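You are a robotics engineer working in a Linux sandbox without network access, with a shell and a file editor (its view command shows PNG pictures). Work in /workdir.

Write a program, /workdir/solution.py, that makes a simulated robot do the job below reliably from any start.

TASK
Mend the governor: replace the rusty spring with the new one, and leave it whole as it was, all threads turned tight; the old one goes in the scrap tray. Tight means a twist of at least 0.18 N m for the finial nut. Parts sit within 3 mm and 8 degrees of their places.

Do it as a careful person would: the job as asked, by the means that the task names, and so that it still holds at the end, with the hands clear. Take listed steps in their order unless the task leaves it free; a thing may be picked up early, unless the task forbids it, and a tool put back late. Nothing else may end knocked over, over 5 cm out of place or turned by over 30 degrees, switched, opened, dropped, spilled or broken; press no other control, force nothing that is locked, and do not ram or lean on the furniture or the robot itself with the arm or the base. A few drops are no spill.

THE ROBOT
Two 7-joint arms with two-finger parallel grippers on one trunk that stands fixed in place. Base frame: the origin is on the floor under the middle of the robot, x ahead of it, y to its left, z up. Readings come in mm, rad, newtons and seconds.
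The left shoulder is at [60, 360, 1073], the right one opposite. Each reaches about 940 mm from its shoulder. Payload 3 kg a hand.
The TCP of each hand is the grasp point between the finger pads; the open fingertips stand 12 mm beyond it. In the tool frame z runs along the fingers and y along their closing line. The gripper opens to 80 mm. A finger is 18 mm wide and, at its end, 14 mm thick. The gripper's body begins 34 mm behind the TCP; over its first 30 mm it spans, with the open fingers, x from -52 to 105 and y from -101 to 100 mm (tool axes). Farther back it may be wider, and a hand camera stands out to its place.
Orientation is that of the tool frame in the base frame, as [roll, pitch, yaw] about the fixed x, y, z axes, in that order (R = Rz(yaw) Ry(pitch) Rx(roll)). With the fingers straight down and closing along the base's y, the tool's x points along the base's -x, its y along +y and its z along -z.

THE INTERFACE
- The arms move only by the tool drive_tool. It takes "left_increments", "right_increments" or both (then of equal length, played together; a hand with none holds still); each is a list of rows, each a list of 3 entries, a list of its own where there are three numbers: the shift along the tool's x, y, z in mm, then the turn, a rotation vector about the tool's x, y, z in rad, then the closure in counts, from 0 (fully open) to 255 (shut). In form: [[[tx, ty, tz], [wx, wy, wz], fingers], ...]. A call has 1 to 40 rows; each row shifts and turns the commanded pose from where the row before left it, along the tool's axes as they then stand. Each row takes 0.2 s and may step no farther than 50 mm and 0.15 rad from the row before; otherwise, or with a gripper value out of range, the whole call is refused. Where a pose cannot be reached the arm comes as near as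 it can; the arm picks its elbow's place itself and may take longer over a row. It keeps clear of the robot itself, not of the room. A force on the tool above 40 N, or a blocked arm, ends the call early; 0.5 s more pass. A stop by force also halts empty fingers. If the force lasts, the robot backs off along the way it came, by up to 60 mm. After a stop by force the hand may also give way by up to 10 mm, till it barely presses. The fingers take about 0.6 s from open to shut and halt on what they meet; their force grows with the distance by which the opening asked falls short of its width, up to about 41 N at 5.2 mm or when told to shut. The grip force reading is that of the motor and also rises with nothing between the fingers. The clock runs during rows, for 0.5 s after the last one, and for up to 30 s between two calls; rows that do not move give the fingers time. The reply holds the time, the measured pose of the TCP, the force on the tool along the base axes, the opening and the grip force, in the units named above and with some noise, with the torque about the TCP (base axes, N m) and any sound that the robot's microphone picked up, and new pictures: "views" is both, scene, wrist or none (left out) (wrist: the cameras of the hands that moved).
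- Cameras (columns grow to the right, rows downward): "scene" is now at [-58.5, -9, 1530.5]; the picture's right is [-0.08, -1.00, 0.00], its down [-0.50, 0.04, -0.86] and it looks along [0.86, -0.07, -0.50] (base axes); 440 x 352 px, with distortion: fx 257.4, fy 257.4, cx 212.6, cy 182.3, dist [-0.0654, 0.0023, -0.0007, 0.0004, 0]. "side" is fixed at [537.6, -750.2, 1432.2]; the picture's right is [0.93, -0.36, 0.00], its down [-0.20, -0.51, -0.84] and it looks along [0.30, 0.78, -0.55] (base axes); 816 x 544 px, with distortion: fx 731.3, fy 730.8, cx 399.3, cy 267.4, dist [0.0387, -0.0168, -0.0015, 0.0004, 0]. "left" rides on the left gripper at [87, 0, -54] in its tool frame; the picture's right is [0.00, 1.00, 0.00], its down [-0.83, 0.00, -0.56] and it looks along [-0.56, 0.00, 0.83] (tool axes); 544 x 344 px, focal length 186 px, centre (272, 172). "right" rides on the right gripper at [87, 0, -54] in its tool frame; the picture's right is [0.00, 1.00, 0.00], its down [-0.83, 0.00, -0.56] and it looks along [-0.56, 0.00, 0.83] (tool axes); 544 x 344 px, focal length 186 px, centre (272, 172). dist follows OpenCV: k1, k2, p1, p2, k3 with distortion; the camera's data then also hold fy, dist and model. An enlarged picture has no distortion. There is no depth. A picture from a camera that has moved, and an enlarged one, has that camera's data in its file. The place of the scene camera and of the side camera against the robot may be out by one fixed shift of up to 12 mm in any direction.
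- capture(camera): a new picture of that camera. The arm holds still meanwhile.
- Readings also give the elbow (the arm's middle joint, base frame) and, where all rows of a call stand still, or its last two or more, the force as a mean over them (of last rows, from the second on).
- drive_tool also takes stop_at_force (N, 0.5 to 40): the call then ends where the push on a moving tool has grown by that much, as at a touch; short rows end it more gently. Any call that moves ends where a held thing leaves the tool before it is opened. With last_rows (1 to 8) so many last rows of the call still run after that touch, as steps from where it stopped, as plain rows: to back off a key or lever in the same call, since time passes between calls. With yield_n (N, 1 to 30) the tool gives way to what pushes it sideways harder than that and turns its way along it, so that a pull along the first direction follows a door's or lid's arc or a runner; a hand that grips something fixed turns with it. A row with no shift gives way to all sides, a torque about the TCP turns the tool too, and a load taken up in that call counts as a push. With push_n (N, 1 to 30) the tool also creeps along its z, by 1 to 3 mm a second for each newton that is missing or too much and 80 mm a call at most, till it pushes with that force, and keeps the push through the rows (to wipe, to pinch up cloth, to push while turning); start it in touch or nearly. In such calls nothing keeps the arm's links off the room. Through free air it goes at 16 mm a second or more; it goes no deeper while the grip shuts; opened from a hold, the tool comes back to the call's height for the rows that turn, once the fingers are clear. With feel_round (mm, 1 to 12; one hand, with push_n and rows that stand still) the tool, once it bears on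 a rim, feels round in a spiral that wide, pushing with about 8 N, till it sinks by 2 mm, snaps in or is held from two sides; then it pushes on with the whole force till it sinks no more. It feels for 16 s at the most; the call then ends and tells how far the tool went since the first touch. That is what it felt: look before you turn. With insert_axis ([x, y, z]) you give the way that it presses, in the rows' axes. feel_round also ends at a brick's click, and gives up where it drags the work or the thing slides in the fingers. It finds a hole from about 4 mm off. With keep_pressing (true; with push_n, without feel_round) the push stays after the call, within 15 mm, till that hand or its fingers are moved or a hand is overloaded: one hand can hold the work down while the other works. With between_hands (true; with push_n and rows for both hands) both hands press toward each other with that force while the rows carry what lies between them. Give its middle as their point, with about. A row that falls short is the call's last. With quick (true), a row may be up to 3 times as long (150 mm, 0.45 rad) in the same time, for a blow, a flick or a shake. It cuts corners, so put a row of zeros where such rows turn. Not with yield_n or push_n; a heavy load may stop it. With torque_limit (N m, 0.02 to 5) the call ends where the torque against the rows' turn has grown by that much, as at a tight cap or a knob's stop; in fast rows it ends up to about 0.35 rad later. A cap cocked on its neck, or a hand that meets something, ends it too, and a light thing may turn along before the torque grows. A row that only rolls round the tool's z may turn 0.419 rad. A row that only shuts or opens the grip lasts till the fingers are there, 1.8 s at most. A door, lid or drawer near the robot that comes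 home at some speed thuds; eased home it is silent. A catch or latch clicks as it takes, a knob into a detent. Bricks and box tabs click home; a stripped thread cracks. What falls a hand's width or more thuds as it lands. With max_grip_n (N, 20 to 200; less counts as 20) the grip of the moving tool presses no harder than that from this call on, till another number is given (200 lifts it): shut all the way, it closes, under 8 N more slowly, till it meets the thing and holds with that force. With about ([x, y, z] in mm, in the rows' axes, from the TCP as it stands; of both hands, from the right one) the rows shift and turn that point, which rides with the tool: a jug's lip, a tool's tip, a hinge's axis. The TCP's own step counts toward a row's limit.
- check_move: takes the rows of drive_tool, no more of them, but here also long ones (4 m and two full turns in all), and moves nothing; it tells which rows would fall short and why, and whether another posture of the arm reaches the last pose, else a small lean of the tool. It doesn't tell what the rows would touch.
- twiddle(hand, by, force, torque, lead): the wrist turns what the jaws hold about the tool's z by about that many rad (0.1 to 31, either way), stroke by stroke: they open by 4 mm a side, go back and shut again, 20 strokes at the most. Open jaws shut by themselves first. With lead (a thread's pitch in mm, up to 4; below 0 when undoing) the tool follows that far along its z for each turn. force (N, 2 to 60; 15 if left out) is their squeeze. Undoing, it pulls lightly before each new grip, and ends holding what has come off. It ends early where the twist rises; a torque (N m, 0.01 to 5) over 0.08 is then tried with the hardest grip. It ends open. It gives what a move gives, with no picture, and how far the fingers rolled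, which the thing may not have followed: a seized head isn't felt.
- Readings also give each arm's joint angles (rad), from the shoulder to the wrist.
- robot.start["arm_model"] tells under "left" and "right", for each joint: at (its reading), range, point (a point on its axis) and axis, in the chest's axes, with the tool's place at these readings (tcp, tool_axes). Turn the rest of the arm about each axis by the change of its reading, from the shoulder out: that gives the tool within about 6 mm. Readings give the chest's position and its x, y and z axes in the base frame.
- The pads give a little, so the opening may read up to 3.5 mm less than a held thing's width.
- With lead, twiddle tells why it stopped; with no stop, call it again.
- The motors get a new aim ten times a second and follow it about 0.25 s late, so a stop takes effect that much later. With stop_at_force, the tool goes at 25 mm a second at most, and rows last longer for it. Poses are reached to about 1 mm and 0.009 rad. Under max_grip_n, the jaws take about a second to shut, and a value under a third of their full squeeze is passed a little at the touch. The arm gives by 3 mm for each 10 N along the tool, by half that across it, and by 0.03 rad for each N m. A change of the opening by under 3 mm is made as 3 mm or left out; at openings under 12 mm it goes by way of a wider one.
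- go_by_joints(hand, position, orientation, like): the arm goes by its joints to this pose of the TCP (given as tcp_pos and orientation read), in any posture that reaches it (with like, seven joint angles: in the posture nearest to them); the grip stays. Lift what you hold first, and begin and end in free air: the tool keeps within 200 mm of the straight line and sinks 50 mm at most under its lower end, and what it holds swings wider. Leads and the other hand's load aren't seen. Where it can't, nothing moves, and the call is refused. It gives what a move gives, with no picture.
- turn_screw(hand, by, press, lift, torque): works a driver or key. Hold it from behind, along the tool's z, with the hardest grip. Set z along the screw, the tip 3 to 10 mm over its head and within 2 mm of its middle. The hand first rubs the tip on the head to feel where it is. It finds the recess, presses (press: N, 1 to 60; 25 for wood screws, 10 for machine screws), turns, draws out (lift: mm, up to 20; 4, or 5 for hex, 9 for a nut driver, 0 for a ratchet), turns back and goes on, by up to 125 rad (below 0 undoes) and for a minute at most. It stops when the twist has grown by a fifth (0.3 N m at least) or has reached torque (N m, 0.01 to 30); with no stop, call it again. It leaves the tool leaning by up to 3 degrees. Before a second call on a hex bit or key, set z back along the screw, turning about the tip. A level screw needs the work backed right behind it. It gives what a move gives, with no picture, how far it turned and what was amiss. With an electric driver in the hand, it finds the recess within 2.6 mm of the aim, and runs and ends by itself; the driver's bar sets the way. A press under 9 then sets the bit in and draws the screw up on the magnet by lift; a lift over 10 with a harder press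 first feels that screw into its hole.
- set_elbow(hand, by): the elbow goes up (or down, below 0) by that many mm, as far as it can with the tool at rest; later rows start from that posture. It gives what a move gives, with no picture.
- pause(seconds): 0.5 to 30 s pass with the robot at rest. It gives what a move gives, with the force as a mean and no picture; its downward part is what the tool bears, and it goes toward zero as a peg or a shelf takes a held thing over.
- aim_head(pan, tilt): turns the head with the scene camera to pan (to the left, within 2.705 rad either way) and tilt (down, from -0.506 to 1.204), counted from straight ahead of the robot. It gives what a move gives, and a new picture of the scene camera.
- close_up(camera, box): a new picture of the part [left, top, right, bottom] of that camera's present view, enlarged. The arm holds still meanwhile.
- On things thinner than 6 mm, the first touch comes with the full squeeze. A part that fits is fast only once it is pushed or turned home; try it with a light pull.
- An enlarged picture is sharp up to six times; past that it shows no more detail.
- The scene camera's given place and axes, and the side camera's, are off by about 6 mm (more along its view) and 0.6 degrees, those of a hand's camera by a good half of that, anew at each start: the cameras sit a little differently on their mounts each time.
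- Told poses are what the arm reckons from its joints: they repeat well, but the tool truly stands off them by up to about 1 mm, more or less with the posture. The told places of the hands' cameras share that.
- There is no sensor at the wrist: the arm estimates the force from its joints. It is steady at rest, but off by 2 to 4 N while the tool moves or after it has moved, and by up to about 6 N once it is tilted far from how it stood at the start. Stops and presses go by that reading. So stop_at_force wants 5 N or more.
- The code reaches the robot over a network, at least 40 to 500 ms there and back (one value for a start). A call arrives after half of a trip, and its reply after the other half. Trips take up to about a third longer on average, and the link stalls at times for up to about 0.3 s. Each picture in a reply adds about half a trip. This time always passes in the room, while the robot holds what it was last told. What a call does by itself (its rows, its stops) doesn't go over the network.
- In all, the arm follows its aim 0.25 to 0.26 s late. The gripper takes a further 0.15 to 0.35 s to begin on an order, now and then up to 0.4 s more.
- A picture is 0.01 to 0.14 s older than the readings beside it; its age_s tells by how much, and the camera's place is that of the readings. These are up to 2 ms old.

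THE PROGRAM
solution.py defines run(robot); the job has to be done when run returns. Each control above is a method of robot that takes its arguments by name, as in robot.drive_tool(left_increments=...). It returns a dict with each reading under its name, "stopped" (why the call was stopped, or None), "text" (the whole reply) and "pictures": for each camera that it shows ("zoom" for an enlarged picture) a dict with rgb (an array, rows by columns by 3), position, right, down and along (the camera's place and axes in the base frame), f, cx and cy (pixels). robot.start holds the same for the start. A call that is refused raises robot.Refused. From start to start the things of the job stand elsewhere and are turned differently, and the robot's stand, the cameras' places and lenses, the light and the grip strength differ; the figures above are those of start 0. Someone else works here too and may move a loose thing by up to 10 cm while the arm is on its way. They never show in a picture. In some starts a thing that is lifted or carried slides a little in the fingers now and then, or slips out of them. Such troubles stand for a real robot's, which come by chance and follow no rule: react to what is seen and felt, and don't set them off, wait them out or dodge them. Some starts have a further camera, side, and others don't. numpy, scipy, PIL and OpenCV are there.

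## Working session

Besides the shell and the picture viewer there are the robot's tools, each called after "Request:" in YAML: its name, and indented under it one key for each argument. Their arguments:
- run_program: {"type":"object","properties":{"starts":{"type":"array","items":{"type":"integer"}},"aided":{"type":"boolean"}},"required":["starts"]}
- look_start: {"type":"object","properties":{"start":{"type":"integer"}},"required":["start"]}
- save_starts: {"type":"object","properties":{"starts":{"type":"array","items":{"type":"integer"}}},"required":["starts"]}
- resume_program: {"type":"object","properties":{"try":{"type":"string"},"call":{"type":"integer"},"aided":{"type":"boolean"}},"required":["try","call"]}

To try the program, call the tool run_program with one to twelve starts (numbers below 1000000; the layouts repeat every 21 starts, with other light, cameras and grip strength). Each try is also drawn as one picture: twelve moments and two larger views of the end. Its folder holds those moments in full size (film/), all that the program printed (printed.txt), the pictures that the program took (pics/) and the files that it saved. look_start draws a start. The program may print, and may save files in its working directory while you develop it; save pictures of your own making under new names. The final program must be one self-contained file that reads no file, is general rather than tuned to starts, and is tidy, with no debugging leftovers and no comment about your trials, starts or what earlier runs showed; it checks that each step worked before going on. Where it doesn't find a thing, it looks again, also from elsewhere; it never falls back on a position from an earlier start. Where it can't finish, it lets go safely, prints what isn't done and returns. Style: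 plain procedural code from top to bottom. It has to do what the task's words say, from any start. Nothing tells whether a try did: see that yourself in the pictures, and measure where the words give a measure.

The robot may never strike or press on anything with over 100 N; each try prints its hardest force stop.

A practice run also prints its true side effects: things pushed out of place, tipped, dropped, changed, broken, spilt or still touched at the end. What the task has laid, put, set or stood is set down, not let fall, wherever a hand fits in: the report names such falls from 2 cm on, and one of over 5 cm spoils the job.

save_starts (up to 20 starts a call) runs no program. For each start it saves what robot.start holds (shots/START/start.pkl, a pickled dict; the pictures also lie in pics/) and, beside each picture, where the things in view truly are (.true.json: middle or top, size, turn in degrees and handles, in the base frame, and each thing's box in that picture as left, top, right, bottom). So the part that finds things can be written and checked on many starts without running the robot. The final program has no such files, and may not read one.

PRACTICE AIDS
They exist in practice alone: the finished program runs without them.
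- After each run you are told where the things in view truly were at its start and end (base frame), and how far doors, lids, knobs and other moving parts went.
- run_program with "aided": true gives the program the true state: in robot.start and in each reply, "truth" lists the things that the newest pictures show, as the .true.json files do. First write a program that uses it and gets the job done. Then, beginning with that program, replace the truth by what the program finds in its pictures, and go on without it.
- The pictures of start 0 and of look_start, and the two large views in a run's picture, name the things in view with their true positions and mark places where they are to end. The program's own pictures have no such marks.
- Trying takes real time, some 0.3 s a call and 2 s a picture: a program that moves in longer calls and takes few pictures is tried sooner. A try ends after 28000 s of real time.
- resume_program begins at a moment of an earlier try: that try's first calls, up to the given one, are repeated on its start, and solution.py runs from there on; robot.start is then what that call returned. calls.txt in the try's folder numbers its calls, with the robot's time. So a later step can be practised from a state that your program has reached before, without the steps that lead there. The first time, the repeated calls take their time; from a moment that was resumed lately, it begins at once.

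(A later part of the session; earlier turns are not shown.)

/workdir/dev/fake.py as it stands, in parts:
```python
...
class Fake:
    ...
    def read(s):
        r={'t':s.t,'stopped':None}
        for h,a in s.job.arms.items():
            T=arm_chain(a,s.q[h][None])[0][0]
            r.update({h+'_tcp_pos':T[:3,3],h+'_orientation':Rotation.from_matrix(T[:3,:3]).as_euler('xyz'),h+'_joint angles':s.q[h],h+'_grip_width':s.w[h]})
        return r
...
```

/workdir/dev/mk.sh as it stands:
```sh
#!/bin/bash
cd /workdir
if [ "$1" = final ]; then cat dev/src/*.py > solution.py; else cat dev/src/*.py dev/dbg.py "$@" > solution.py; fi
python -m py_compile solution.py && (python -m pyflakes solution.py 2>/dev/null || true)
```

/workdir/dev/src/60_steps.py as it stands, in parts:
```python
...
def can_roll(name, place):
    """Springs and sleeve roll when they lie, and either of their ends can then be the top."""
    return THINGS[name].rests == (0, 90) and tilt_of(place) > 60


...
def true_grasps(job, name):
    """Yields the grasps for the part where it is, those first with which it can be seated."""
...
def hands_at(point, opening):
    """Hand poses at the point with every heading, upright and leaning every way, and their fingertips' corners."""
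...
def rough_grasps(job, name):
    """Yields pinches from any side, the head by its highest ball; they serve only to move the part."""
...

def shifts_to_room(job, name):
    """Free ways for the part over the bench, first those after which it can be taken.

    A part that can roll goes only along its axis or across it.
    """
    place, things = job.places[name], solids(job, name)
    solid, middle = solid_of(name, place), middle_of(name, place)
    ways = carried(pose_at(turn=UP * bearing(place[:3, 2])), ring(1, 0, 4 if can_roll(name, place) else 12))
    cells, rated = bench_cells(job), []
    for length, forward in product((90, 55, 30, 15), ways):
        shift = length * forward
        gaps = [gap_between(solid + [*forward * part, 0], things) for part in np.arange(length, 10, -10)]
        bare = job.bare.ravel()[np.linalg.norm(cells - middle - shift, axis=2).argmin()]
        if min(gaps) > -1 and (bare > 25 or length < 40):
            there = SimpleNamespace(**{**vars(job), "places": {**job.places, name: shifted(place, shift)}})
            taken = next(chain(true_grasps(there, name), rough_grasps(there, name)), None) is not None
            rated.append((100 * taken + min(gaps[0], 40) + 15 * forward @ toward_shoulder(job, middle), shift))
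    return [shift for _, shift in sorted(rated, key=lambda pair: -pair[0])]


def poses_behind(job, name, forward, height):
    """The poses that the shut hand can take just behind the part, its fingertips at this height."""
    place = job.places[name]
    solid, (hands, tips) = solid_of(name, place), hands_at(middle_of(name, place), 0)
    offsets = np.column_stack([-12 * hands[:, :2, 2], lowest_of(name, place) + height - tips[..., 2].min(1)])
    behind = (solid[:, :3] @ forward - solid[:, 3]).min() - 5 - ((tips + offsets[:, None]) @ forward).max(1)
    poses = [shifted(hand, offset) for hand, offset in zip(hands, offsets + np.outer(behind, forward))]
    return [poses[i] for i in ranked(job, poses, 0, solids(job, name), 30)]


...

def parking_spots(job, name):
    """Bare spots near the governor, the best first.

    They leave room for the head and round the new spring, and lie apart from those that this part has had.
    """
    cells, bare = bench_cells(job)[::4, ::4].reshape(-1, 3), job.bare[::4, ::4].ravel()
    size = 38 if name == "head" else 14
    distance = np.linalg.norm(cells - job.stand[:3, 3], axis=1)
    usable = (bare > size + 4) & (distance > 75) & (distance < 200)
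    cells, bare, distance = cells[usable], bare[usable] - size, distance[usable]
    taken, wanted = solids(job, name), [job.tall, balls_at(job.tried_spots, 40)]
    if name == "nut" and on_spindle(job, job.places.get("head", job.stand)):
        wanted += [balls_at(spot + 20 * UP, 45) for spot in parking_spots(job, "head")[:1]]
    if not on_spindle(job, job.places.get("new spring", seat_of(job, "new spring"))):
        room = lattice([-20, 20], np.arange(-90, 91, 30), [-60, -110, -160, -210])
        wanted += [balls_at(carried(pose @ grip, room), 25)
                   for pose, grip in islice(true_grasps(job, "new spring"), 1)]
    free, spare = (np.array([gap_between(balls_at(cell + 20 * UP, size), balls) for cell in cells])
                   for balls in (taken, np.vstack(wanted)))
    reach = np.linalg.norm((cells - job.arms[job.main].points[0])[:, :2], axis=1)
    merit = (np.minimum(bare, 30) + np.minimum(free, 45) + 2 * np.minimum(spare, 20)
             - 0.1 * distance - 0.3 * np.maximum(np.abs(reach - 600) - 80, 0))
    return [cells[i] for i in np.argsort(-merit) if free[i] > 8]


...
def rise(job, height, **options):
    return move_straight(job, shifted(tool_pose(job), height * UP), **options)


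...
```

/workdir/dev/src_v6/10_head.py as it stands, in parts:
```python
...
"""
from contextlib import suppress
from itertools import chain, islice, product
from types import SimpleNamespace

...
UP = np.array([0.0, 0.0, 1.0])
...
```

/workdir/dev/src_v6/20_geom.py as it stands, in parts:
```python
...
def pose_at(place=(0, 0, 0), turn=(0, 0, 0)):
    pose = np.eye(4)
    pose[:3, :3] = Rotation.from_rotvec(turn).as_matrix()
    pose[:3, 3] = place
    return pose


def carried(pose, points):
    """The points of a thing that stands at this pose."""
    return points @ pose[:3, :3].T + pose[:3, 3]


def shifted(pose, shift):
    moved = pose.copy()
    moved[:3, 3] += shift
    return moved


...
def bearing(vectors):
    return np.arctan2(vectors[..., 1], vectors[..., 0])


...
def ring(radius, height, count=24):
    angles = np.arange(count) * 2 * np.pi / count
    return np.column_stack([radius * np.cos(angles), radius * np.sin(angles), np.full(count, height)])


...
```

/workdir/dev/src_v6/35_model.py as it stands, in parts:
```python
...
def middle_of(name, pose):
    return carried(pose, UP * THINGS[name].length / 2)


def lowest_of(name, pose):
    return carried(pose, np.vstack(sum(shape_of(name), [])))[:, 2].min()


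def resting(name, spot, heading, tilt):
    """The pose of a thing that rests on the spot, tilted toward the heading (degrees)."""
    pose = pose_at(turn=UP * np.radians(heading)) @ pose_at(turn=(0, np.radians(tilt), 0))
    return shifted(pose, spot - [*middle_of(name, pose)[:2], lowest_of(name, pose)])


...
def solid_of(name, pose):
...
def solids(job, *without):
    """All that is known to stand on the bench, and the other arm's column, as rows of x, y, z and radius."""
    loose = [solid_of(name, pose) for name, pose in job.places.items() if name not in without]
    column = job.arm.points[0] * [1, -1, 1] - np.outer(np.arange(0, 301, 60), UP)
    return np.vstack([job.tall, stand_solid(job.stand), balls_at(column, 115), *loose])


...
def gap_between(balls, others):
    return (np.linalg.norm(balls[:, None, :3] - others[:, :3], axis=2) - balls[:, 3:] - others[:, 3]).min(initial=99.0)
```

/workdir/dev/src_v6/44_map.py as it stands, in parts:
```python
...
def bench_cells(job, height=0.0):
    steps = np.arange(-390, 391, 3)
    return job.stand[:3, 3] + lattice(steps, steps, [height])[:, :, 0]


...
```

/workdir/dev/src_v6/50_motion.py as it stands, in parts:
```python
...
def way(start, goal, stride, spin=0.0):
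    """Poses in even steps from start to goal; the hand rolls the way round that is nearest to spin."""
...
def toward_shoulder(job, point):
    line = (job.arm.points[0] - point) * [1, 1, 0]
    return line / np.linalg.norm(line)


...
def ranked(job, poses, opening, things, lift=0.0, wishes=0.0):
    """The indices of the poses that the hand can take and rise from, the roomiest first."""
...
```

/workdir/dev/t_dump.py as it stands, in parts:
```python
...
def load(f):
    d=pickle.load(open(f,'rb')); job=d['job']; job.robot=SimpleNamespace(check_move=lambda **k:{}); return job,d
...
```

```bash
cd /workdir && python - <<'EOF'
p='dev/src/60_steps.py'; s=open(p).read()
a=s.index('def shifts_to_room(job, name):'); b=s.index('def parking_spots(job, name):')
new='''def ways_to_room(job, name):
    """Free ways for the part over the bench, the roomiest first: direction, length, and whether it can then be taken.

    A part that can roll goes only along its axis or across it.
    """
    place, things = job.places[name], solids(job, name)
    solid, middle = solid_of(name, place), middle_of(name, place)
    ways = carried(pose_at(turn=UP * bearing(place[:3, 2])), ring(1, 0, 4 if can_roll(name, place) else 12))
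    cells, rated = bench_cells(job), []
    for length, forward in product((90, 55, 30, 15), ways):
        shift = length * forward
        gaps = [gap_between(solid + [*forward * part, 0], things) for part in np.arange(length, 10, -10)]
        bare = job.bare.ravel()[np.linalg.norm(cells - middle - shift, axis=2).argmin()]
        if min(gaps) > -1 and (bare > 25 or length < 40):
            there = SimpleNamespace(**{**vars(job), "places": {**job.places, name: shifted(place, shift)}})
            helps = next(chain(true_grasps(there, name), rough_grasps(there, name)), None) is not None
            rated.append((min(gaps[0], 40) + 15 * forward @ toward_shoulder(job, middle), forward, length, helps))
    return [entry[1:] for entry in sorted(rated, key=lambda entry: -entry[0])]


def poses_behind(job, name, forward):
    """The poses that the shut hand can take just behind the part, the lowest first."""
    place = job.places[name]
    solid, (hands, tips) = solid_of(name, place), hands_at(middle_of(name, place), 0)
    offsets = np.column_stack([-12 * hands[:, :2, 2], lowest_of(name, place) - tips[..., 2].min(1)])
    behind = (solid[:, :3] @ forward - solid[:, 3]).min() - 5 - ((tips + offsets[:, None]) @ forward).max(1)
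    poses = [shifted(hand, offset + height * UP) for height in (3, 6)
             for hand, offset in zip(hands, offsets + np.outer(behind, forward))]
    return [poses[i] for i in ranked(job, poses, 0, solids(job, name), 30, np.repeat([9, 0], len(hands)))]


def swung(hand, stroke):
    """The hand's pose after a swing of the wrist, in which its fingertips make this stroke and rise."""
    end = hand[:3, 3] + stroke + 0.95 * np.linalg.norm(stroke) * UP
    return pose_at(end, np.cross(stroke, UP) / 150) @ shifted(hand, -hand[:3, 3])


def pushes(job, name):
    """Yields the shut hand's first and last pose for a push, and whether it is a flick.

    Where the hand can't follow a part that rolls to a better place, a short flick sets it rolling.
    """
    place, things, ways = job.places[name], solids(job, name), ways_to_room(job, name)
    rolling = [forward for forward, length, _ in ways
               if length == 30 and can_roll(name, place) and abs(forward @ place[:3, 2]) < 0.1
               and np.linalg.norm(middle_of(name, place) + 180 * forward - job.stand[:3, 3]) < 210]
    strokes = [(shifted, forward, 5 + length) for forward, length, helps in ways if helps]
    strokes += [(swung, forward, run) for run in (24, 22, 20, 18, 16) for forward in rolling]
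    strokes += [(shifted, forward, 5 + length) for forward, length, helps in ways if not helps]
    starts_for = cache(lambda *forward: poses_behind(job, name, np.array(forward)))
    for moved, forward, run in strokes:
        for start in starts_for(*forward)[:150]:
            end = moved(start, run * forward)
            if all(ranked(job, [pose], 0, things, 30) for pose in way(start, end, 15)[:0:-1]):
                yield start, end, moved is swung
                break


'''
open(p,'w').write(s[:a]+new+s[b:])
p='dev/src/10_head.py'; s=open(p).read()
s=s.replace("from contextlib import suppress\n","from contextlib import suppress\nfrom functools import cache\n")
open(p,'w').write(s)
EOF
cat > dev/t_why.py <<'EOF'
exec(open('dev/t_dump.py').read().split("if __name__")[0])
job,d=load('runs/061_start168/dump01_ready.pkl'); name='new spring'
for n in ('rusty spring', 'sleeve', 'head', 'nut'): job.places.pop(n)
for arg in sys.argv[1:]:
    x,y,yaw=map(float,arg.split(','))
    job.places[name]=place=resting(name,np.array([x,y,job.bench]),yaw+90,90); t=time.time()
    g=[next(w(job,name),None) is not None for w in (true_grasps,rough_grasps)]
    print(arg,'grasp',g,[] if any(g) else [((e-s)[:3,3].round().tolist(),round(s[2,3]),fl,round(time.time()-t)) for s,e,fl in islice(pushes(job,name),2)],flush=True)
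EOF
cat dev/off.py; (python dev/t_why.py 866,-128,-88 868,-135,-86 868,-142,-82 870,-150,-84 872,-165,-82 > /tmp/f1.txt 2>&1 &); timeout 560 python dev/t_why.py 878,-190,-80 880,-182,-78 866,-115,-85 865,-86,-86 862,-100,-80; cat /tmp/f1.txt
```

```text
import sys,pickle,time,glob; sys.path.insert(0,'dev')
for f in sorted(glob.glob('dev/src/[1-8]*.py')): exec(compile(open(f).read(),f,'exec'))
from col import truth
np.set_printoptions(precision=2,suppress=True,linewidth=200)
def alltruth(s):
    th={}
    import json
    for k in (s%21,s%21+21):
        for f in glob.glob(f'shots/{k}/pics/*.true.json'):
            for t in json.load(open(f))['things']:
                if 'centre' in t or t['name'] not in th: th[t['name']]=t
    return th
def truejob(s,hand):
    d=pickle.load(open(f'shots/{s}/start.pkl','rb')); T=alltruth(s)
    job=SimpleNamespace(arm=arm_model(d,hand),bench=740.0,hand=hand)
    n=T['finial nut']; yaw=np.radians(n['yaw'])
    job.stand=pose_at([*n['centre'][:2],740],UP*yaw)
    t=T['scrap tray']; job.tray=pose_at([*(t.get('centre') or t['top'])[:2],740],UP*np.radians(t['yaw']))
    L=T.get('leaflet'); job.tall=np.zeros((0,4))
    if L:
        P=pose_at([*L['centre'][:2],740],UP*np.radians(L['yaw']))
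        g=lattice(np.arange(-210,211,20),np.linspace(0,1,15),[0]).reshape(-1,3); g=np.column_stack([g[:,0],-96+135*g[:,1],265*g[:,1]])
        job.tall=balls_at(carried(P,g),10)
    job.clutter=np.zeros((0,4))
    B=T.get('peg board')
    if B: job.clutter=balls_at(carried(pose_at([*B['centre'][:2],740],UP*np.radians(B['yaw'])),lattice(np.arange(-21,22,7),np.arange(-105,106,7),[16])),5)
    sp=T['spring']; c=np.array(sp['centre'])
    if sp['tilt']<45: P=pose_at(c-14*UP)
    else:
        a=np.radians(sp['yaw']+90); ax=np.array([np.cos(a),np.sin(a),0]); P=pose_at(c-14*ax,leaning(ax))
    job.places={'new spring':P}
    return job,d,T
878,-190,-80 grasp [False, False] [([-4.0, 24.0, 23.0], 759, True, 49), ([-4.0, 22.0, 21.0], 759, True, 49)]
880,-182,-78 grasp [False, False] [([-5.0, 23.0, 23.0], 759, True, 48), ([-5.0, 22.0, 21.0], 759, True, 48)]
866,-115,-85 grasp [False, False] [([2.0, -24.0, 23.0], 760, True, 33), ([2.0, -22.0, 21.0], 760, True, 33)]
865,-86,-86 grasp [False, False] [([-1.0, 20.0, 0.0], 761, False, 24), ([2.0, -24.0, 23.0], 759, True, 32)]
862,-100,-80 grasp [False, False] [([4.0, -24.0, 23.0], 759, True, 29), ([4.0, -22.0, 21.0], 759, True, 29)]
866,-128,-88 grasp [False, False] [([1.0, -22.0, 21.0], 761, True, 34), ([1.0, -20.0, 19.0], 761, True, 34)]
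868,-135,-86 grasp [False, False] [([1.0, -20.0, 19.0], 765, True, 38), ([1.0, -18.0, 17.0], 765, True, 38)]
868,-142,-82 grasp [False, False] []
870,-150,-84 grasp [False, False] []
```

```bash
cd /workdir && python - <<'EOF'
p='dev/src/60_steps.py'; s=open(p).read()
s=s.replace('''just behind the part, the lowest first."""''','''just behind the part."""''')
s=s.replace("solids(job, name), 30, np.repeat([9, 0], len(hands)))]","solids(job, name), 30)]")
a=s.index("        for start in starts_for(*forward)[:150]:"); b=s.index('def parking_spots(job, name):')
s=s[:a]+'''        starts = starts_for(*forward)
        ends, lowness = [moved(start, run * forward) for start in starts], [-0.3 * start[2, 3] for start in starts]
        for i in ranked(job, ends, 0, things, 30, lowness)[:20] if starts else ():
            if all(ranked(job, [pose], 0, things, 30) for pose in way(starts[i], ends[i], 15)):
                yield starts[i], ends[i], moved is swung
                break


'''+s[b:]
open(p,'w').write(s)
EOF
dev/mk.sh; grep -n shifts_to_room -r dev/src dev/dbg.py; awk 'length>120' dev/src/*.py
```

```text
(no output)
```

Request:
run_program:
  starts: [126,168,189,210,231,252]
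  aided: true

```text
start 126: the program ran to its end; ended at 1528 s after 828 calls; force stops 0; side effects: none; picture: runs/068_start126/film.png
truly, at the start (base frame, mm): spring middle [866.0, -129.0, 751.0], turned -88.0 degrees; governor sleeve middle [800.0, -155.0, 850.0], turned -90.0 degrees; three-ball governor head middle [805.0, -155.0, 886.0], turned -90.0 degrees; finial nut middle [800.0, -155.0, 925.0], turned -90.0 degrees; rusty spring middle [800.0, -155.0, 826.0], turned -90.0 degrees; scrap tray top [735.0, -5.0, 744.0], turned -90.0 degrees
truly, at the end (base frame, mm): spring middle [675.0, -257.0, 754.0], turned 37.0 degrees; governor sleeve middle [639.0, -234.0, 750.0], turned -89.0 degrees; three-ball governor head middle [680.0, -138.0, 766.0], turned -90.0 degrees; finial nut middle [710.0, -233.0, 753.0], turned 178.0 degrees; rusty spring middle [731.0, -11.0, 758.0], turned -2.0 degrees; scrap tray top [735.0, -5.0, 744.0], turned -90.0 degrees
truly, parts that move: brown card box right side turns from 90 (shut) to 0 (open) degrees: 0 at the start, 0 to 0 on the way, 0 at the end; brown card box right back ear turns from 90 (shut) to 0 (open) degrees: 0 at the start, 0 to 0 on the way, 0 at the end; brown card box right front ear turns from 90 (shut) to 0 (open) degrees: -0 at the start, -0 to -0 on the way, -0 at the end; brown card box right lid wing turns from 90 (shut) to 0 (open) degrees: 0 at the start, 0 to 0 on the way, 0 at the end; brown card box front wall turns from 90 (shut) to 0 (open) degrees: -0 at the start, -0 to -0 on the way, -0 at the end; brown card box inner wall turns from 90 (shut) to 0 (open) degrees: 0 at the start, 0 to 0 on the way, 0 at the end
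The new spring is not in the fingers.
Stopped: the new spring doesn't get to the spindle. Not done: new spring to the spindle, sleeve to the spindle, head to the spindle, nut to the spindle

start 168: the program ran to its end; ended at 935 s after 306 calls; force stops 0; side effects: none; picture: runs/068_start168/film.png
truly, at the start (base frame, mm): spring middle [866.0, -128.0, 751.0], turned -88.0 degrees; governor sleeve middle [800.0, -155.0, 850.0], turned -90.0 degrees; three-ball governor head middle [805.0, -155.0, 886.0], turned -90.0 degrees; finial nut middle [800.0, -155.0, 925.0], turned -90.0 degrees; rusty spring middle [800.0, -155.0, 826.0], turned -90.0 degrees; scrap tray top [735.0, -5.0, 744.0], turned -90.0 degrees
truly, at the end (base frame, mm): spring middle [800.0, -155.0, 826.0], turned -122.0 degrees; governor sleeve middle [801.0, -155.0, 850.0], turned -139.0 degrees; three-ball governor head middle [806.0, -155.0, 886.0], turned -90.0 degrees; finial nut middle [800.0, -155.0, 925.0], turned -131.0 degrees; rusty spring middle [741.0, -7.0, 758.0], turned -2.0 degrees; scrap tray top [735.0, -5.0, 744.0], turned -90.0 degrees
truly, parts that move: brown card box right side turns from 90 (shut) to 0 (open) degrees: 0 at the start, 0 to 0 on the way, 0 at the end; brown card box right back ear turns from 90 (shut) to 0 (open) degrees: 0 at the start, 0 to 0 on the way, 0 at the end; brown card box right front ear turns from 90 (shut) to 0 (open) degrees: -0 at the start, -0 to -0 on the way, -0 at the end; brown card box right lid wing turns from 90 (shut) to 0 (open) degrees: 0 at the start, 0 to 0 on the way, 0 at the end; brown card box inner wall turns from 90 (shut) to 0 (open) degrees: 0 at the start, 0 to 0 on the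 way, 0 at the end; brown card box front wall turns from 90 (shut) to 0 (open) degrees: -0 at the start, -0 to -0 on the way, -0 at the end
The governor is mended.

start 189: the program ran to its end; ended at 726 s after 232 calls; force stops 0; side effects: none; picture: runs/068_start189/film.png
truly, at the start (base frame, mm): spring middle [866.0, -128.0, 751.0], turned -88.0 degrees; governor sleeve middle [800.0, -155.0, 850.0], turned -90.0 degrees; three-ball governor head middle [805.0, -155.0, 886.0], turned -90.0 degrees; finial nut middle [800.0, -155.0, 925.0], turned -90.0 degrees; rusty spring middle [800.0, -155.0, 826.0], turned -90.0 degrees; scrap tray top [735.0, -5.0, 744.0], turned -90.0 degrees; pressure gauge middle [650.0, 114.0, 749.0], turned -82.0 degrees; brown card box right front ear middle [680.0, 202.0, 741.0], turned to -0.0 degrees (shut 90.0, open 0.0); steam whistle middle [741.0, 114.0, 749.0], turned -100.0 degrees
truly, at the end (base frame, mm): spring middle [869.0, -142.0, 751.0], turned 106.0 degrees; governor sleeve middle [638.0, -245.0, 750.0], turned -10.0 degrees; three-ball governor head middle [667.0, -150.0, 766.0], turned -91.0 degrees; finial nut middle [710.0, -233.0, 753.0], turned -3.0 degrees; rusty spring middle [734.0, -2.0, 758.0], turned 123.0 degrees; scrap tray top [735.0, -5.0, 744.0], turned -90.0 degrees
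truly, parts that move: brown card box right front ear turns from 90 (shut) to 0 (open) degrees: -0 at the start, -0 to -0 on the way, -0 at the end; brown card box right side turns from 90 (shut) to 0 (open) degrees: 0 at the start, 0 to 0 on the way, 0 at the end; brown card box right back ear turns from 90 (shut) to 0 (open) degrees: 0 at the start, 0 to 0 on the way, 0 at the end; brown card box right lid wing turns from 90 (shut) to 0 (open) degrees: 0 at the start, 0 to 0 on the way, 0 at the end; brown card box inner wall turns from 90 (shut) to 0 (open) degrees: 0 at the start, 0 to 0 on the way, 0 at the end; brown card box front wall turns from 90 (shut) to 0 (open) degrees: -0 at the start, -0 to -0 on the way, -0 at the end
Stopped: neither hand finds a way to the new spring. Not done: new spring to the spindle, sleeve to the spindle, head to the spindle, nut to the spindle

start 210: the program ran to its end; ended at 963 s after 310 calls; force stops 0; side effects: none; picture: runs/068_start210/film.png
truly, at the start (base frame, mm): spring middle [866.0, -129.0, 751.0], turned -88.0 degrees; governor sleeve middle [800.0, -155.0, 850.0], turned -90.0 degrees; three-ball governor head middle [805.0, -155.0, 886.0], turned -90.0 degrees; finial nut middle [800.0, -155.0, 925.0], turned -90.0 degrees; rusty spring middle [800.0, -155.0, 826.0], turned -90.0 degrees; scrap tray top [735.0, -5.0, 744.0], turned -90.0 degrees; pressure gauge middle [650.0, 114.0, 749.0], turned -82.0 degrees; steam whistle middle [741.0, 113.0, 749.0], turned -100.0 degrees; brown card box right front ear middle [680.0, 202.0, 741.0], turned to -0.0 degrees (shut 90.0, open 0.0); brown card box right side middle [770.0, 202.0, 741.0], turned to 0.0 degrees (shut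 90.0, open 0.0); scrap tray middle [735.0, -5.0, 752.0], turned -90.0 degrees; red handwheel middle [825.0, 110.0, 749.0], turned -90.0 degrees; brown card box wall top middle [657.0, 315.0, 741.0], turned to -0.0 degrees (shut 90.0, open 0.0); brown card box front wall middle [682.0, 315.0, 741.0], turned to -0.0 degrees (shut 90.0, open 0.0); brown card box inner wall middle [633.0, 315.0, 741.0], turned to 0.0 degrees (shut 90.0, open 0.0); brown card box right back ear middle [858.0, 202.0, 741.0], turned to 0.0 degrees (shut 90.0, open 0.0)
truly, at the end (base frame, mm): spring middle [800.0, -155.0, 826.0], turned 170.0 degrees; governor sleeve middle [800.0, -155.0, 850.0], turned -100.0 degrees; three-ball governor head middle [805.0, -155.0, 886.0], turned -90.0 degrees; finial nut middle [800.0, -155.0, 925.0], turned 41.0 degrees; rusty spring middle [733.0, -14.0, 758.0], turned 0.0 degrees; scrap tray top [735.0, -5.0, 744.0], turned -90.0 degrees
truly, parts that move: brown card box right front ear turns from 90 (shut) to 0 (open) degrees: -0 at the start, -0 to -0 on the way, -0 at the end; brown card box right side turns from 90 (shut) to 0 (open) degrees: 0 at the start, 0 to 0 on the way, 0 at the end; brown card box wall top turns from 90 (shut) to 0 (open) degrees: -0 at the start, -0 to -0 on the way, -0 at the end; brown card box front wall turns from 90 (shut) to 0 (open) degrees: -0 at the start, -0 to -0 on the way, -0 at the end; brown card box inner wall turns from 90 (shut) to 0 (open) degrees: 0 at the start, 0 to 0 on the way, 0 at the end; brown card box right back ear turns from 90 (shut) to 0 (open) degrees: 0 at the start, 0 to 0 on the way, 0 at the end; brown card box right lid wing turns from 90 (shut) to 0 (open) degrees: 0 at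 the start, 0 to 0 on the way, 0 at the end
The governor is mended.

start 231: the program ran to its end; ended at 781 s after 257 calls; force stops 0; side effects: none; picture: runs/068_start231/film.png
truly, at the start (base frame, mm): spring middle [866.0, -128.0, 751.0], turned -88.0 degrees; governor sleeve middle [800.0, -155.0, 850.0], turned -90.0 degrees; three-ball governor head middle [805.0, -155.0, 886.0], turned -90.0 degrees; finial nut middle [800.0, -155.0, 925.0], turned -90.0 degrees; rusty spring middle [800.0, -155.0, 826.0], turned -90.0 degrees; scrap tray top [735.0, -5.0, 744.0], turned -90.0 degrees; pressure gauge middle [650.0, 114.0, 749.0], turned -82.0 degrees; brown card box right front ear middle [680.0, 202.0, 741.0], turned to -0.0 degrees (shut 90.0, open 0.0); steam whistle middle [741.0, 114.0, 749.0], turned -100.0 degrees; brown card box inner wall middle [633.0, 315.0, 741.0], turned to 0.0 degrees (shut 90.0, open 0.0); brown card box wall top middle [657.0, 315.0, 741.0], turned to -0.0 degrees (shut 90.0, open 0.0); brown card box right side middle [770.0, 202.0, 741.0], turned to 0.0 degrees (shut 90.0, open 0.0); brown card box front wall middle [682.0, 315.0, 741.0], turned to -0.0 degrees (shut 90.0, open 0.0); brown card box middle [770.0, 315.0, 741.0], turned -90.0 degrees
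truly, at the end (base frame, mm): spring middle [948.0, -209.0, 751.0], turned -70.0 degrees; governor sleeve middle [637.0, -235.0, 750.0], turned -89.0 degrees; three-ball governor head middle [681.0, -138.0, 766.0], turned -90.0 degrees; finial nut middle [710.0, -235.0, 753.0], turned -3.0 degrees; rusty spring middle [734.0, -9.0, 758.0], turned -28.0 degrees; scrap tray top [735.0, -5.0, 744.0], turned -90.0 degrees
truly, parts that move: brown card box right front ear turns from 90 (shut) to 0 (open) degrees: -0 at the start, -0 to -0 on the way, -0 at the end; brown card box inner wall turns from 90 (shut) to 0 (open) degrees: 0 at the start, 0 to 0 on the way, 0 at the end; brown card box wall top turns from 90 (shut) to 0 (open) degrees: -0 at the start, -0 to -0 on the way, -0 at the end; brown card box right side turns from 90 (shut) to 0 (open) degrees: 0 at the start, 0 to 0 on the way, 0 at the end; brown card box front wall turns from 90 (shut) to 0 (open) degrees: -0 at the start, -0 to -0 on the way, -0 at the end; brown card box right back ear turns from 90 (shut) to 0 (open) degrees: 0 at the start, 0 to 0 on the way, 0 at the end; brown card box right lid wing turns from 90 (shut) to 0 (open) degrees: 0 at the start, 0 to 0 on the way, 0 at the end
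Stopped: neither hand finds a way to the new spring. Not done: new spring to the spindle, sleeve to the spindle, head to the spindle, nut to the spindle

start 252: the program ran to its end; ended at 518 s after 200 calls; force stops 0; side effects: gv nut on the floor; picture: runs/068_start252/film.png
truly, at the start (base frame, mm): spring middle [866.0, -128.0, 751.0], turned -88.0 degrees; governor sleeve middle [800.0, -155.0, 850.0], turned -90.0 degrees; three-ball governor head middle [805.0, -155.0, 886.0], turned -90.0 degrees; finial nut middle [800.0, -155.0, 925.0], turned -90.0 degrees; rusty spring middle [800.0, -155.0, 826.0], turned -90.0 degrees; scrap tray top [735.0, -5.0, 744.0], turned -90.0 degrees; pressure gauge middle [650.0, 114.0, 749.0], turned -82.0 degrees; brown card box right front ear middle [680.0, 202.0, 741.0], turned to -0.0 degrees (shut 90.0, open 0.0); steam whistle middle [741.0, 114.0, 749.0], turned -100.0 degrees
truly, at the end (base frame, mm): spring middle [866.0, -128.0, 751.0], turned -88.0 degrees; governor sleeve middle [800.0, -155.0, 850.0], turned -90.0 degrees; three-ball governor head middle [805.0, -155.0, 886.0], turned -90.0 degrees; finial nut middle [238.0, 54.0, 13.0], turned -100.0 degrees; rusty spring middle [800.0, -155.0, 826.0], turned -90.0 degrees; scrap tray top [735.0, -5.0, 744.0], turned -90.0 degrees
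truly, parts that move: brown card box right front ear turns from 90 (shut) to 0 (open) degrees: -0 at the start, -0 to -0 on the way, -0 at the end; brown card box right side turns from 90 (shut) to 0 (open) degrees: 0 at the start, 0 to 0 on the way, 0 at the end; brown card box right back ear turns from 90 (shut) to 0 (open) degrees: 0 at the start, 0 to 0 on the way, 0 at the end; brown card box right lid wing turns from 90 (shut) to 0 (open) degrees: 0 at the start, 0 to 0 on the way, 0 at the end; brown card box inner wall turns from 90 (shut) to 0 (open) degrees: 0 at the start, 0 to 0 on the way, 0 at the end; brown card box wall top turns from 90 (shut) to 0 (open) degrees: -0 at the start, -0 to -0 on the way, -0 at the end; brown card box front wall turns from 90 (shut) to 0 (open) degrees: -0 at the start, -0 to -0 on the way, -0 at the end
The nut is not in the fingers.
Stopped: the nut is nowhere to be seen. Not done: nut to the bench, head to the bench, sleeve to the bench, rusty spring to the tray, new spring to the spindle, sleeve to the spindle, head to the spindle, nut to the spindle
```

```bash
cd /workdir && for r in 168 189 210 231; do echo == $r; grep -A400 'bring new spring' runs/068_start$r/log.txt | grep 'nudge\|= pick\|fit.*new spring' | awk '/fit/{n++; if(n%3!=1) next} {print}' | cut -c1-190 | head -12; done; echo == 252; cut -c1-260 runs/068_start252/log.txt | head -30
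```

```text
== 168
 431.5 #146      nudge new spring
 503.2 #154      = pick held None tcp [ 861.3 -119.   809. ] tilt 31 head -88 q [ 0.47  1.28 -0.21  0.8  -0.38  0.89 -0.96] w 0.0 g 32.3 cpu 75.8
 539.9 #175        fit18 new spring found 0.70 mid [ 874.2 -216.1  750.2] tilt 90.0 moved [ 1.6 -1.8 -5.6] | err [ 0.2  0.9 -0.8] true tilt 90 yaw 94.0
 553.8 #181        fit21 new spring found 0.99 mid [ 872.9 -216.   751.1] tilt 90.0 moved [-1.3  0.1 -0. ] | err [-1.1  1.   0.1] true tilt 90 yaw 94.0
 561.3 #185      = pick held new spring tcp [ 864.8 -216.7  788.3] tilt 14 head 180 q [ 0.24  1.16 -0.12  1.03  0.21  0.72  0.07] w 21.0 g 41.8 cpu 4.4
 606.2 #212        fit24 new spring found 0.79 mid [627.9 -66.4 750.5] tilt 87.9 moved [ 0.2 -0.1 -0. ] | err [ 0.9  1.6 -0.5] true tilt 90 yaw 86.0
 619.2 #221      = pick held new spring tcp [621.4 -66.3 788.2] tilt 10 head 176 q [ 0.89  0.7  -0.38  1.97  0.34  0.4   0.36] w 21.0 g 41.8 cpu 0.3
 649.2 #234        fit27 new spring found 0.90 mid [ 800.7 -154.4  824.6] tilt 0.0 moved [ 0.1 -0.1 -0.8] | err [ 0.7  0.6 -1.4] true tilt 180 yaw -122.0
 665.4 #245      = pick held sleeve tcp [ 639.  -242.9  790.3] tilt 48 head -10 q [ 0.43  0.59 -0.22  2.08 -2.46  0.36 -0.26] w 25.2 g 41.4 cpu 0.5
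 694.8 #263      = pick held head tcp [ 662.2 -149.   823.5] tilt 1 head -60 q [ 0.18  0.62  0.16  1.86 -0.17  0.67 -1.64] w 23.1 g 42.1 cpu 0.2
 723.9 #281      = pick held nut tcp [ 710.5 -231.7  783.8] tilt 0 head -10 q [-0.07  0.79  0.29  1.72 -0.33  0.69 -2.57] w 25.5 g 41.7 cpu 0.8
== 189
 414.2 #147      nudge new spring
 489.5 #156      = pick held None tcp [ 860.2 -120.3  808.8] tilt 31 head -88 q [ 0.42  1.25 -0.12  0.83 -0.5   0.88 -0.92] w 0.0 g 21.3 cpu 81.3
 521.9 #175        fit18 new spring found 0.99 mid [ 868.3 -141.9  748.8] tilt 90.0 moved [ 0.3 -2.2 -5.3] | err [-0.7  0.1 -2.2] true tilt 90 yaw 106.0
 521.9 #175      nudge new spring
 521.9 #175      = pick held None tcp [ 723.7 -178.5  903.4] tilt 0 head 90 q [ 0.57  0.64 -0.36  1.63  0.27  0.92  1.69] w 0.0 g 21.1 cpu 85.7
 577.2 #193        fit21 new spring found 0.98 mid [ 868.1 -141.7  748.9] tilt 90.0 moved [ 3.1  1.  -5.2] | err [-0.9  0.3 -2.1] true tilt 90 yaw 106.0
 577.2 #193      nudge new spring
 577.2 #193      = pick held None tcp [ 720.1 -181.8  903.4] tilt 0 head 90 q [ 0.71  0.67 -0.53  1.65  0.4   0.93  1.6 ] w 0.0 g 20.8 cpu 85.9
 632.4 #211        fit24 new spring found 0.98 mid [ 868.4 -141.8  748.9] tilt 90.0 moved [ 0.4 -2.1 -5.2] | err [-0.6  0.2 -2.1] true tilt 90 yaw 106.0
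 632.4 #211      nudge new spring
 632.4 #211      = pick held None tcp [ 723.1 -179.3  903. ] tilt 0 head 90 q [ 0.82  0.73 -0.68  1.62  0.53  0.97  1.54] w 0.0 g 20.4 cpu 72.9
 687.5 #229        fit27 new spring found 0.98 mid [ 868.4 -141.9  749.1] tilt 90.0 moved [ 0.5 -2.1 -5. ] | err [-0.6  0.1 -1.9] true tilt 90 yaw 106.0
== 210
 424.8 #146      nudge new spring
 497.8 #154      = pick held None tcp [ 862.6 -120.4  808.5] tilt 31 head -88 q [ 0.47  1.29 -0.24  0.79 -0.35  0.88 -0.97] w 0.0 g 22.1 cpu 81.1
 535.9 #175        fit18 new spring found 0.85 mid [ 885.4 -228.4  748.6] tilt 90.0 moved [ 0.1 -1.3 -5.7] | err [ 1.4 -0.4 -2.4] true tilt 90 yaw 100.0
 545.0 #180        fit21 new spring found 0.98 mid [ 884.1 -228.3  749.6] tilt 90.0 moved [-1.2  0.  -0. ] | err [ 0.1 -0.3 -1.4] true tilt 90 yaw 100.0
 553.6 #184      = pick held new spring tcp [ 881.6 -229.5  788.8] tilt 14 head 180 q [ 0.18  1.26 -0.07  0.84  0.19  0.83  0.05] w 21.1 g 30.1 cpu 2.3
 601.4 #211        fit24 new spring found 0.91 mid [ 602.3 -172.7  749.3] tilt 89.1 moved [ 0.   0.  -0.1] | err [ 0.3  0.3 -1.7] true tilt 90 yaw 160.0
 614.4 #220      = pick held new spring tcp [ 600.3 -178.3  786.7] tilt 10 head -110 q [-0.05  0.57  0.33  2.19 -0.09  0.32 -0.92] w 21.1 g 30.3 cpu 0.3
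 643.8 #232        fit27 new spring found 0.89 mid [ 801.3 -155.2  824.8] tilt 0.0 moved [ 0.1 -0.1 -0.1] | err [ 1.3 -0.2 -1.2] true tilt 180 yaw 170.0
 668.9 #243      = pick held sleeve tcp [ 639.6 -231.5  789.8] tilt 47 head 69 q [-0.95  1.1   0.98  2.21 -0.1   0.1   1.67] w 25.1 g 30.0 cpu 0.6
 709.4 #264      = pick held head tcp [ 676.1 -137.2  821. ] tilt 0 head 180 q [ 0.27  0.67  0.09  1.78 -0.09  0.7   0.4 ] w 23.6 g 30.2 cpu 0.3
 741.3 #282      = pick held nut tcp [ 711.4 -233.1  783.3] tilt 0 head 170 q [ 0.16  0.76  0.03  1.73 -0.03  0.65  0.39] w 26.0 g 30.0 cpu 0.8
== 231
 397.3 #146      nudge new spring
 468.3 #154      = pick held None tcp [ 862.2 -122.7  808.5] tilt 31 head -88 q [ 0.32  1.27  0.11  0.8  -0.74  0.93 -0.86] w 0.0 g 25.9 cpu 75.9
 500.2 #173        fit21 new spring found 0.98 mid [901.6 -81.2 750.1] tilt 90.0 moved [-1.1  0.2 -4.9] | err [ 0.6 -1.2 -0.9] true tilt 90 yaw -71.0
 500.2 #173      nudge new spring
 500.2 #173      = pick held None tcp [ 760.2 -128.8  903.8] tilt 1 head 89 q [ 0.39  0.77 -0.1   1.35  0.09  1.02  1.85] w 0.0 g 26.1 cpu 55.9
 555.2 #191        fit24 new spring found 0.98 mid [901.8 -81.2 749.7] tilt 90.0 moved [-1.   0.2 -5.3] | err [ 0.8 -1.2 -1.3] true tilt 90 yaw -71.0
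 555.2 #191      nudge new spring
 555.2 #191      = pick held None tcp [ 759.9 -128.2  903.4] tilt 0 head 90 q [ 0.54  0.79 -0.29  1.36  0.24  1.02  1.77] w 0.0 g 25.8 cpu 54.7
 609.9 #209        fit27 new spring found 0.97 mid [901.5 -81.3 750.2] tilt 90.0 moved [-1.2  0.1 -4.9] | err [ 0.5 -1.3 -0.8] true tilt 90 yaw -71.0
 609.9 #209      nudge new spring
 609.9 #209      = pick held None tcp [ 760.3 -128.5  904.6] tilt 0 head 90 q [ 0.65  0.83 -0.47  1.34  0.39  1.06  1.7 ] w 0.0 g 25.5 cpu 58.1
 664.8 #227        fit30 new spring found 0.98 mid [901.8 -81.1 749.9] tilt 90.0 moved [-0.9  0.2 -5.2] | err [ 0.8 -1.1 -1.1] true tilt 90 yaw -71.0
== 252
   3.5 #  2  survey
  30.3 # 27      > set_elbow {'hand': 'right', 'by': 17.73589508723262} tcp [ 729.2 -168.7 1031.4] w 80.1 F [ 0.2  0.7 -0.7] |  [ 287.8 -345.  1306. ]
  36.4 # 33    = survey right stand [ 799.1 -155.7  739.3] yaw -89.9 mount [-2.3  2.7  0.3] cpu 1.5
  36.4 # 33  find tray
  44.8 # 39      fit1 tray found 0.99 mid [734.8  -5.5 750.6] tilt 0.0 moved [-1.4 -2.8 -2.2] | err [-0.2 -0.5 -1.4] true tilt 0 yaw -90.0
  44.8 # 39      fit2 tray found 0.99 mid [734.7  -5.5 750.8] tilt 0.0 moved [-0.1 -0.   0. ] | err [-0.3 -0.5 -1.2] true tilt 0 yaw -90.0
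  44.8 # 39      fit3 tray found 0.96 mid [734.8  -5.6 750.7] tilt 0.3 moved [ 0.1 -0.1  0.1] | err [-0.2 -0.6 -1.3] true tilt 0 yaw -90.0
  44.8 # 39  find new spring
  57.0 # 46      fit4 new spring found 0.85 mid [ 865.9 -129.2  749. ] tilt 90.0 moved [ 0.7 -0.6 -5.8] | err [-0.1 -1.2 -2. ] true tilt 90 yaw -88.0
  57.0 # 46      fit5 new spring found 0.83 mid [ 865.6 -129.1  750.1] tilt 90.0 moved [-0.3  0.1  0. ] | err [-0.4 -1.1 -0.9] true tilt 90 yaw -88.0
  57.0 # 46      fit6 new spring found 0.85 mid [ 866.1 -129.2  749. ] tilt 92.4 moved [ 0.2  0.  -0. ] | err [ 0.1 -1.2 -2. ] true tilt 90 yaw -88.0
  57.0 # 46  bring nut bench
  57.0 # 46    pick nut
 130.0 # 54        > twiddle {'hand': 'right', 'by': -12.5, 'lead': -1.25, 'force': 22} tcp [ 799.7 -155.2  927.9] w 40.9 F [ 0.3  1.1 -0.1] | fingers rolled: -12.497 strokes: 6 
 199.4 # 56        > twiddle {'hand': 'right', 'by': -12.5, 'lead': -1.25, 'force': 22} tcp [ 799.6 -156.1  930.3] w 40.9 F [-0.3 -0.5 -0.1] | fingers rolled: -12.497 strokes: 6 
 265.9 # 58        > twiddle {'hand': 'right', 'by': -12.5, 'lead': -1.25, 'force': 22} tcp [ 800.2 -155.3  932.7] w 40.9 F [ 0.4 -0.5 -0.7] | fingers rolled: -12.497 strokes: 6 
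 276.1 # 60        > twiddle {'hand': 'right', 'by': -12.5, 'lead': -1.25, 'force': 22} tcp [ 800.1 -154.9  937.5] w 26.2 F [ 0.8 -1.4 -1.5] | fingers rolled: -2.793 strokes: 2 stopped: it has come off its thread and is still held 
 278.4 # 62      = pick held nut tcp [ 800.2 -154.8  949.2] tilt 0 head 43 q [-0.06  0.93  0.57  1.07 -0.48  1.25 -3.43] w 25.9 g 43.1 cpu 0.6
 278.4 # 62    set_down
 278.4 # 62      carry
 281.2 # 64          > drive_tool {} tcp [ 742.7 -205.8  917.5] w 0.0 F [ 0.7 -2.2 -0.6] | heard: thud stopped in row 6 (right hand): the held thing left the tool 
 281.2 # 64          travel failed to [ 709.1 -233.7  783.3] dump 2 tcp [ 742.7 -205.8  917.5] tilt 0 head 9 q [-0.19  0.69  0.51  1.56 -0.38  0.99 -2.87] w 0.0 g 32.3
 282.6 # 65          > drive_tool {} tcp [ 742.7 -205.9  917.5] w 39.9 F [-0.1 -2.4  0.3] | heard: thud, thud 
 282.6 # 65        = carry None tcp [ 742.7 -205.9  917.5] tilt 0 head 9 q [-0.19  0.69  0.52  1.56 -0.38  0.99 -2.87] w 39.9 g 0.0 cpu 0.9
 282.6 # 65    find nut
 308.9 # 83        fit7 nut found 0.21 mid [661.2  95.6 750.4] tilt 90.0 moved [ 0.1  5.2 -4. ] | err [423.2  41.6 737.4] true tilt 0 yaw -100.0
 308.9 # 83        fit8 nut found 0.14 mid [661.1  96.2 752.6] tilt 90.0 moved [-0.1  0.6  0. ] | err [423.1  42.2 739.6] true tilt 0 yaw -100.0
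 308.9 # 83        fit9 nut found 0.21 mid [661.3  95.6 750.5] tilt 89.5 moved [0.  0.  0.2] | err [423.3  41.6 737.5] true tilt 0 yaw -100.0
 318.4 # 89        fit10 nut found 0.30 mid [743.1 129.  751.4] tilt 90.0 moved [ 7.   8.6 -2.9] | err [505.1  75.  738.4] true tilt 0 yaw -100.0
 318.4 # 89        fit11 nut found 0.25 mid [743.  129.  752.6] tilt 90.0 moved [-0.2  0.1  0. ] | err [505.   75.  739.6] true tilt 0 yaw -100.0
```

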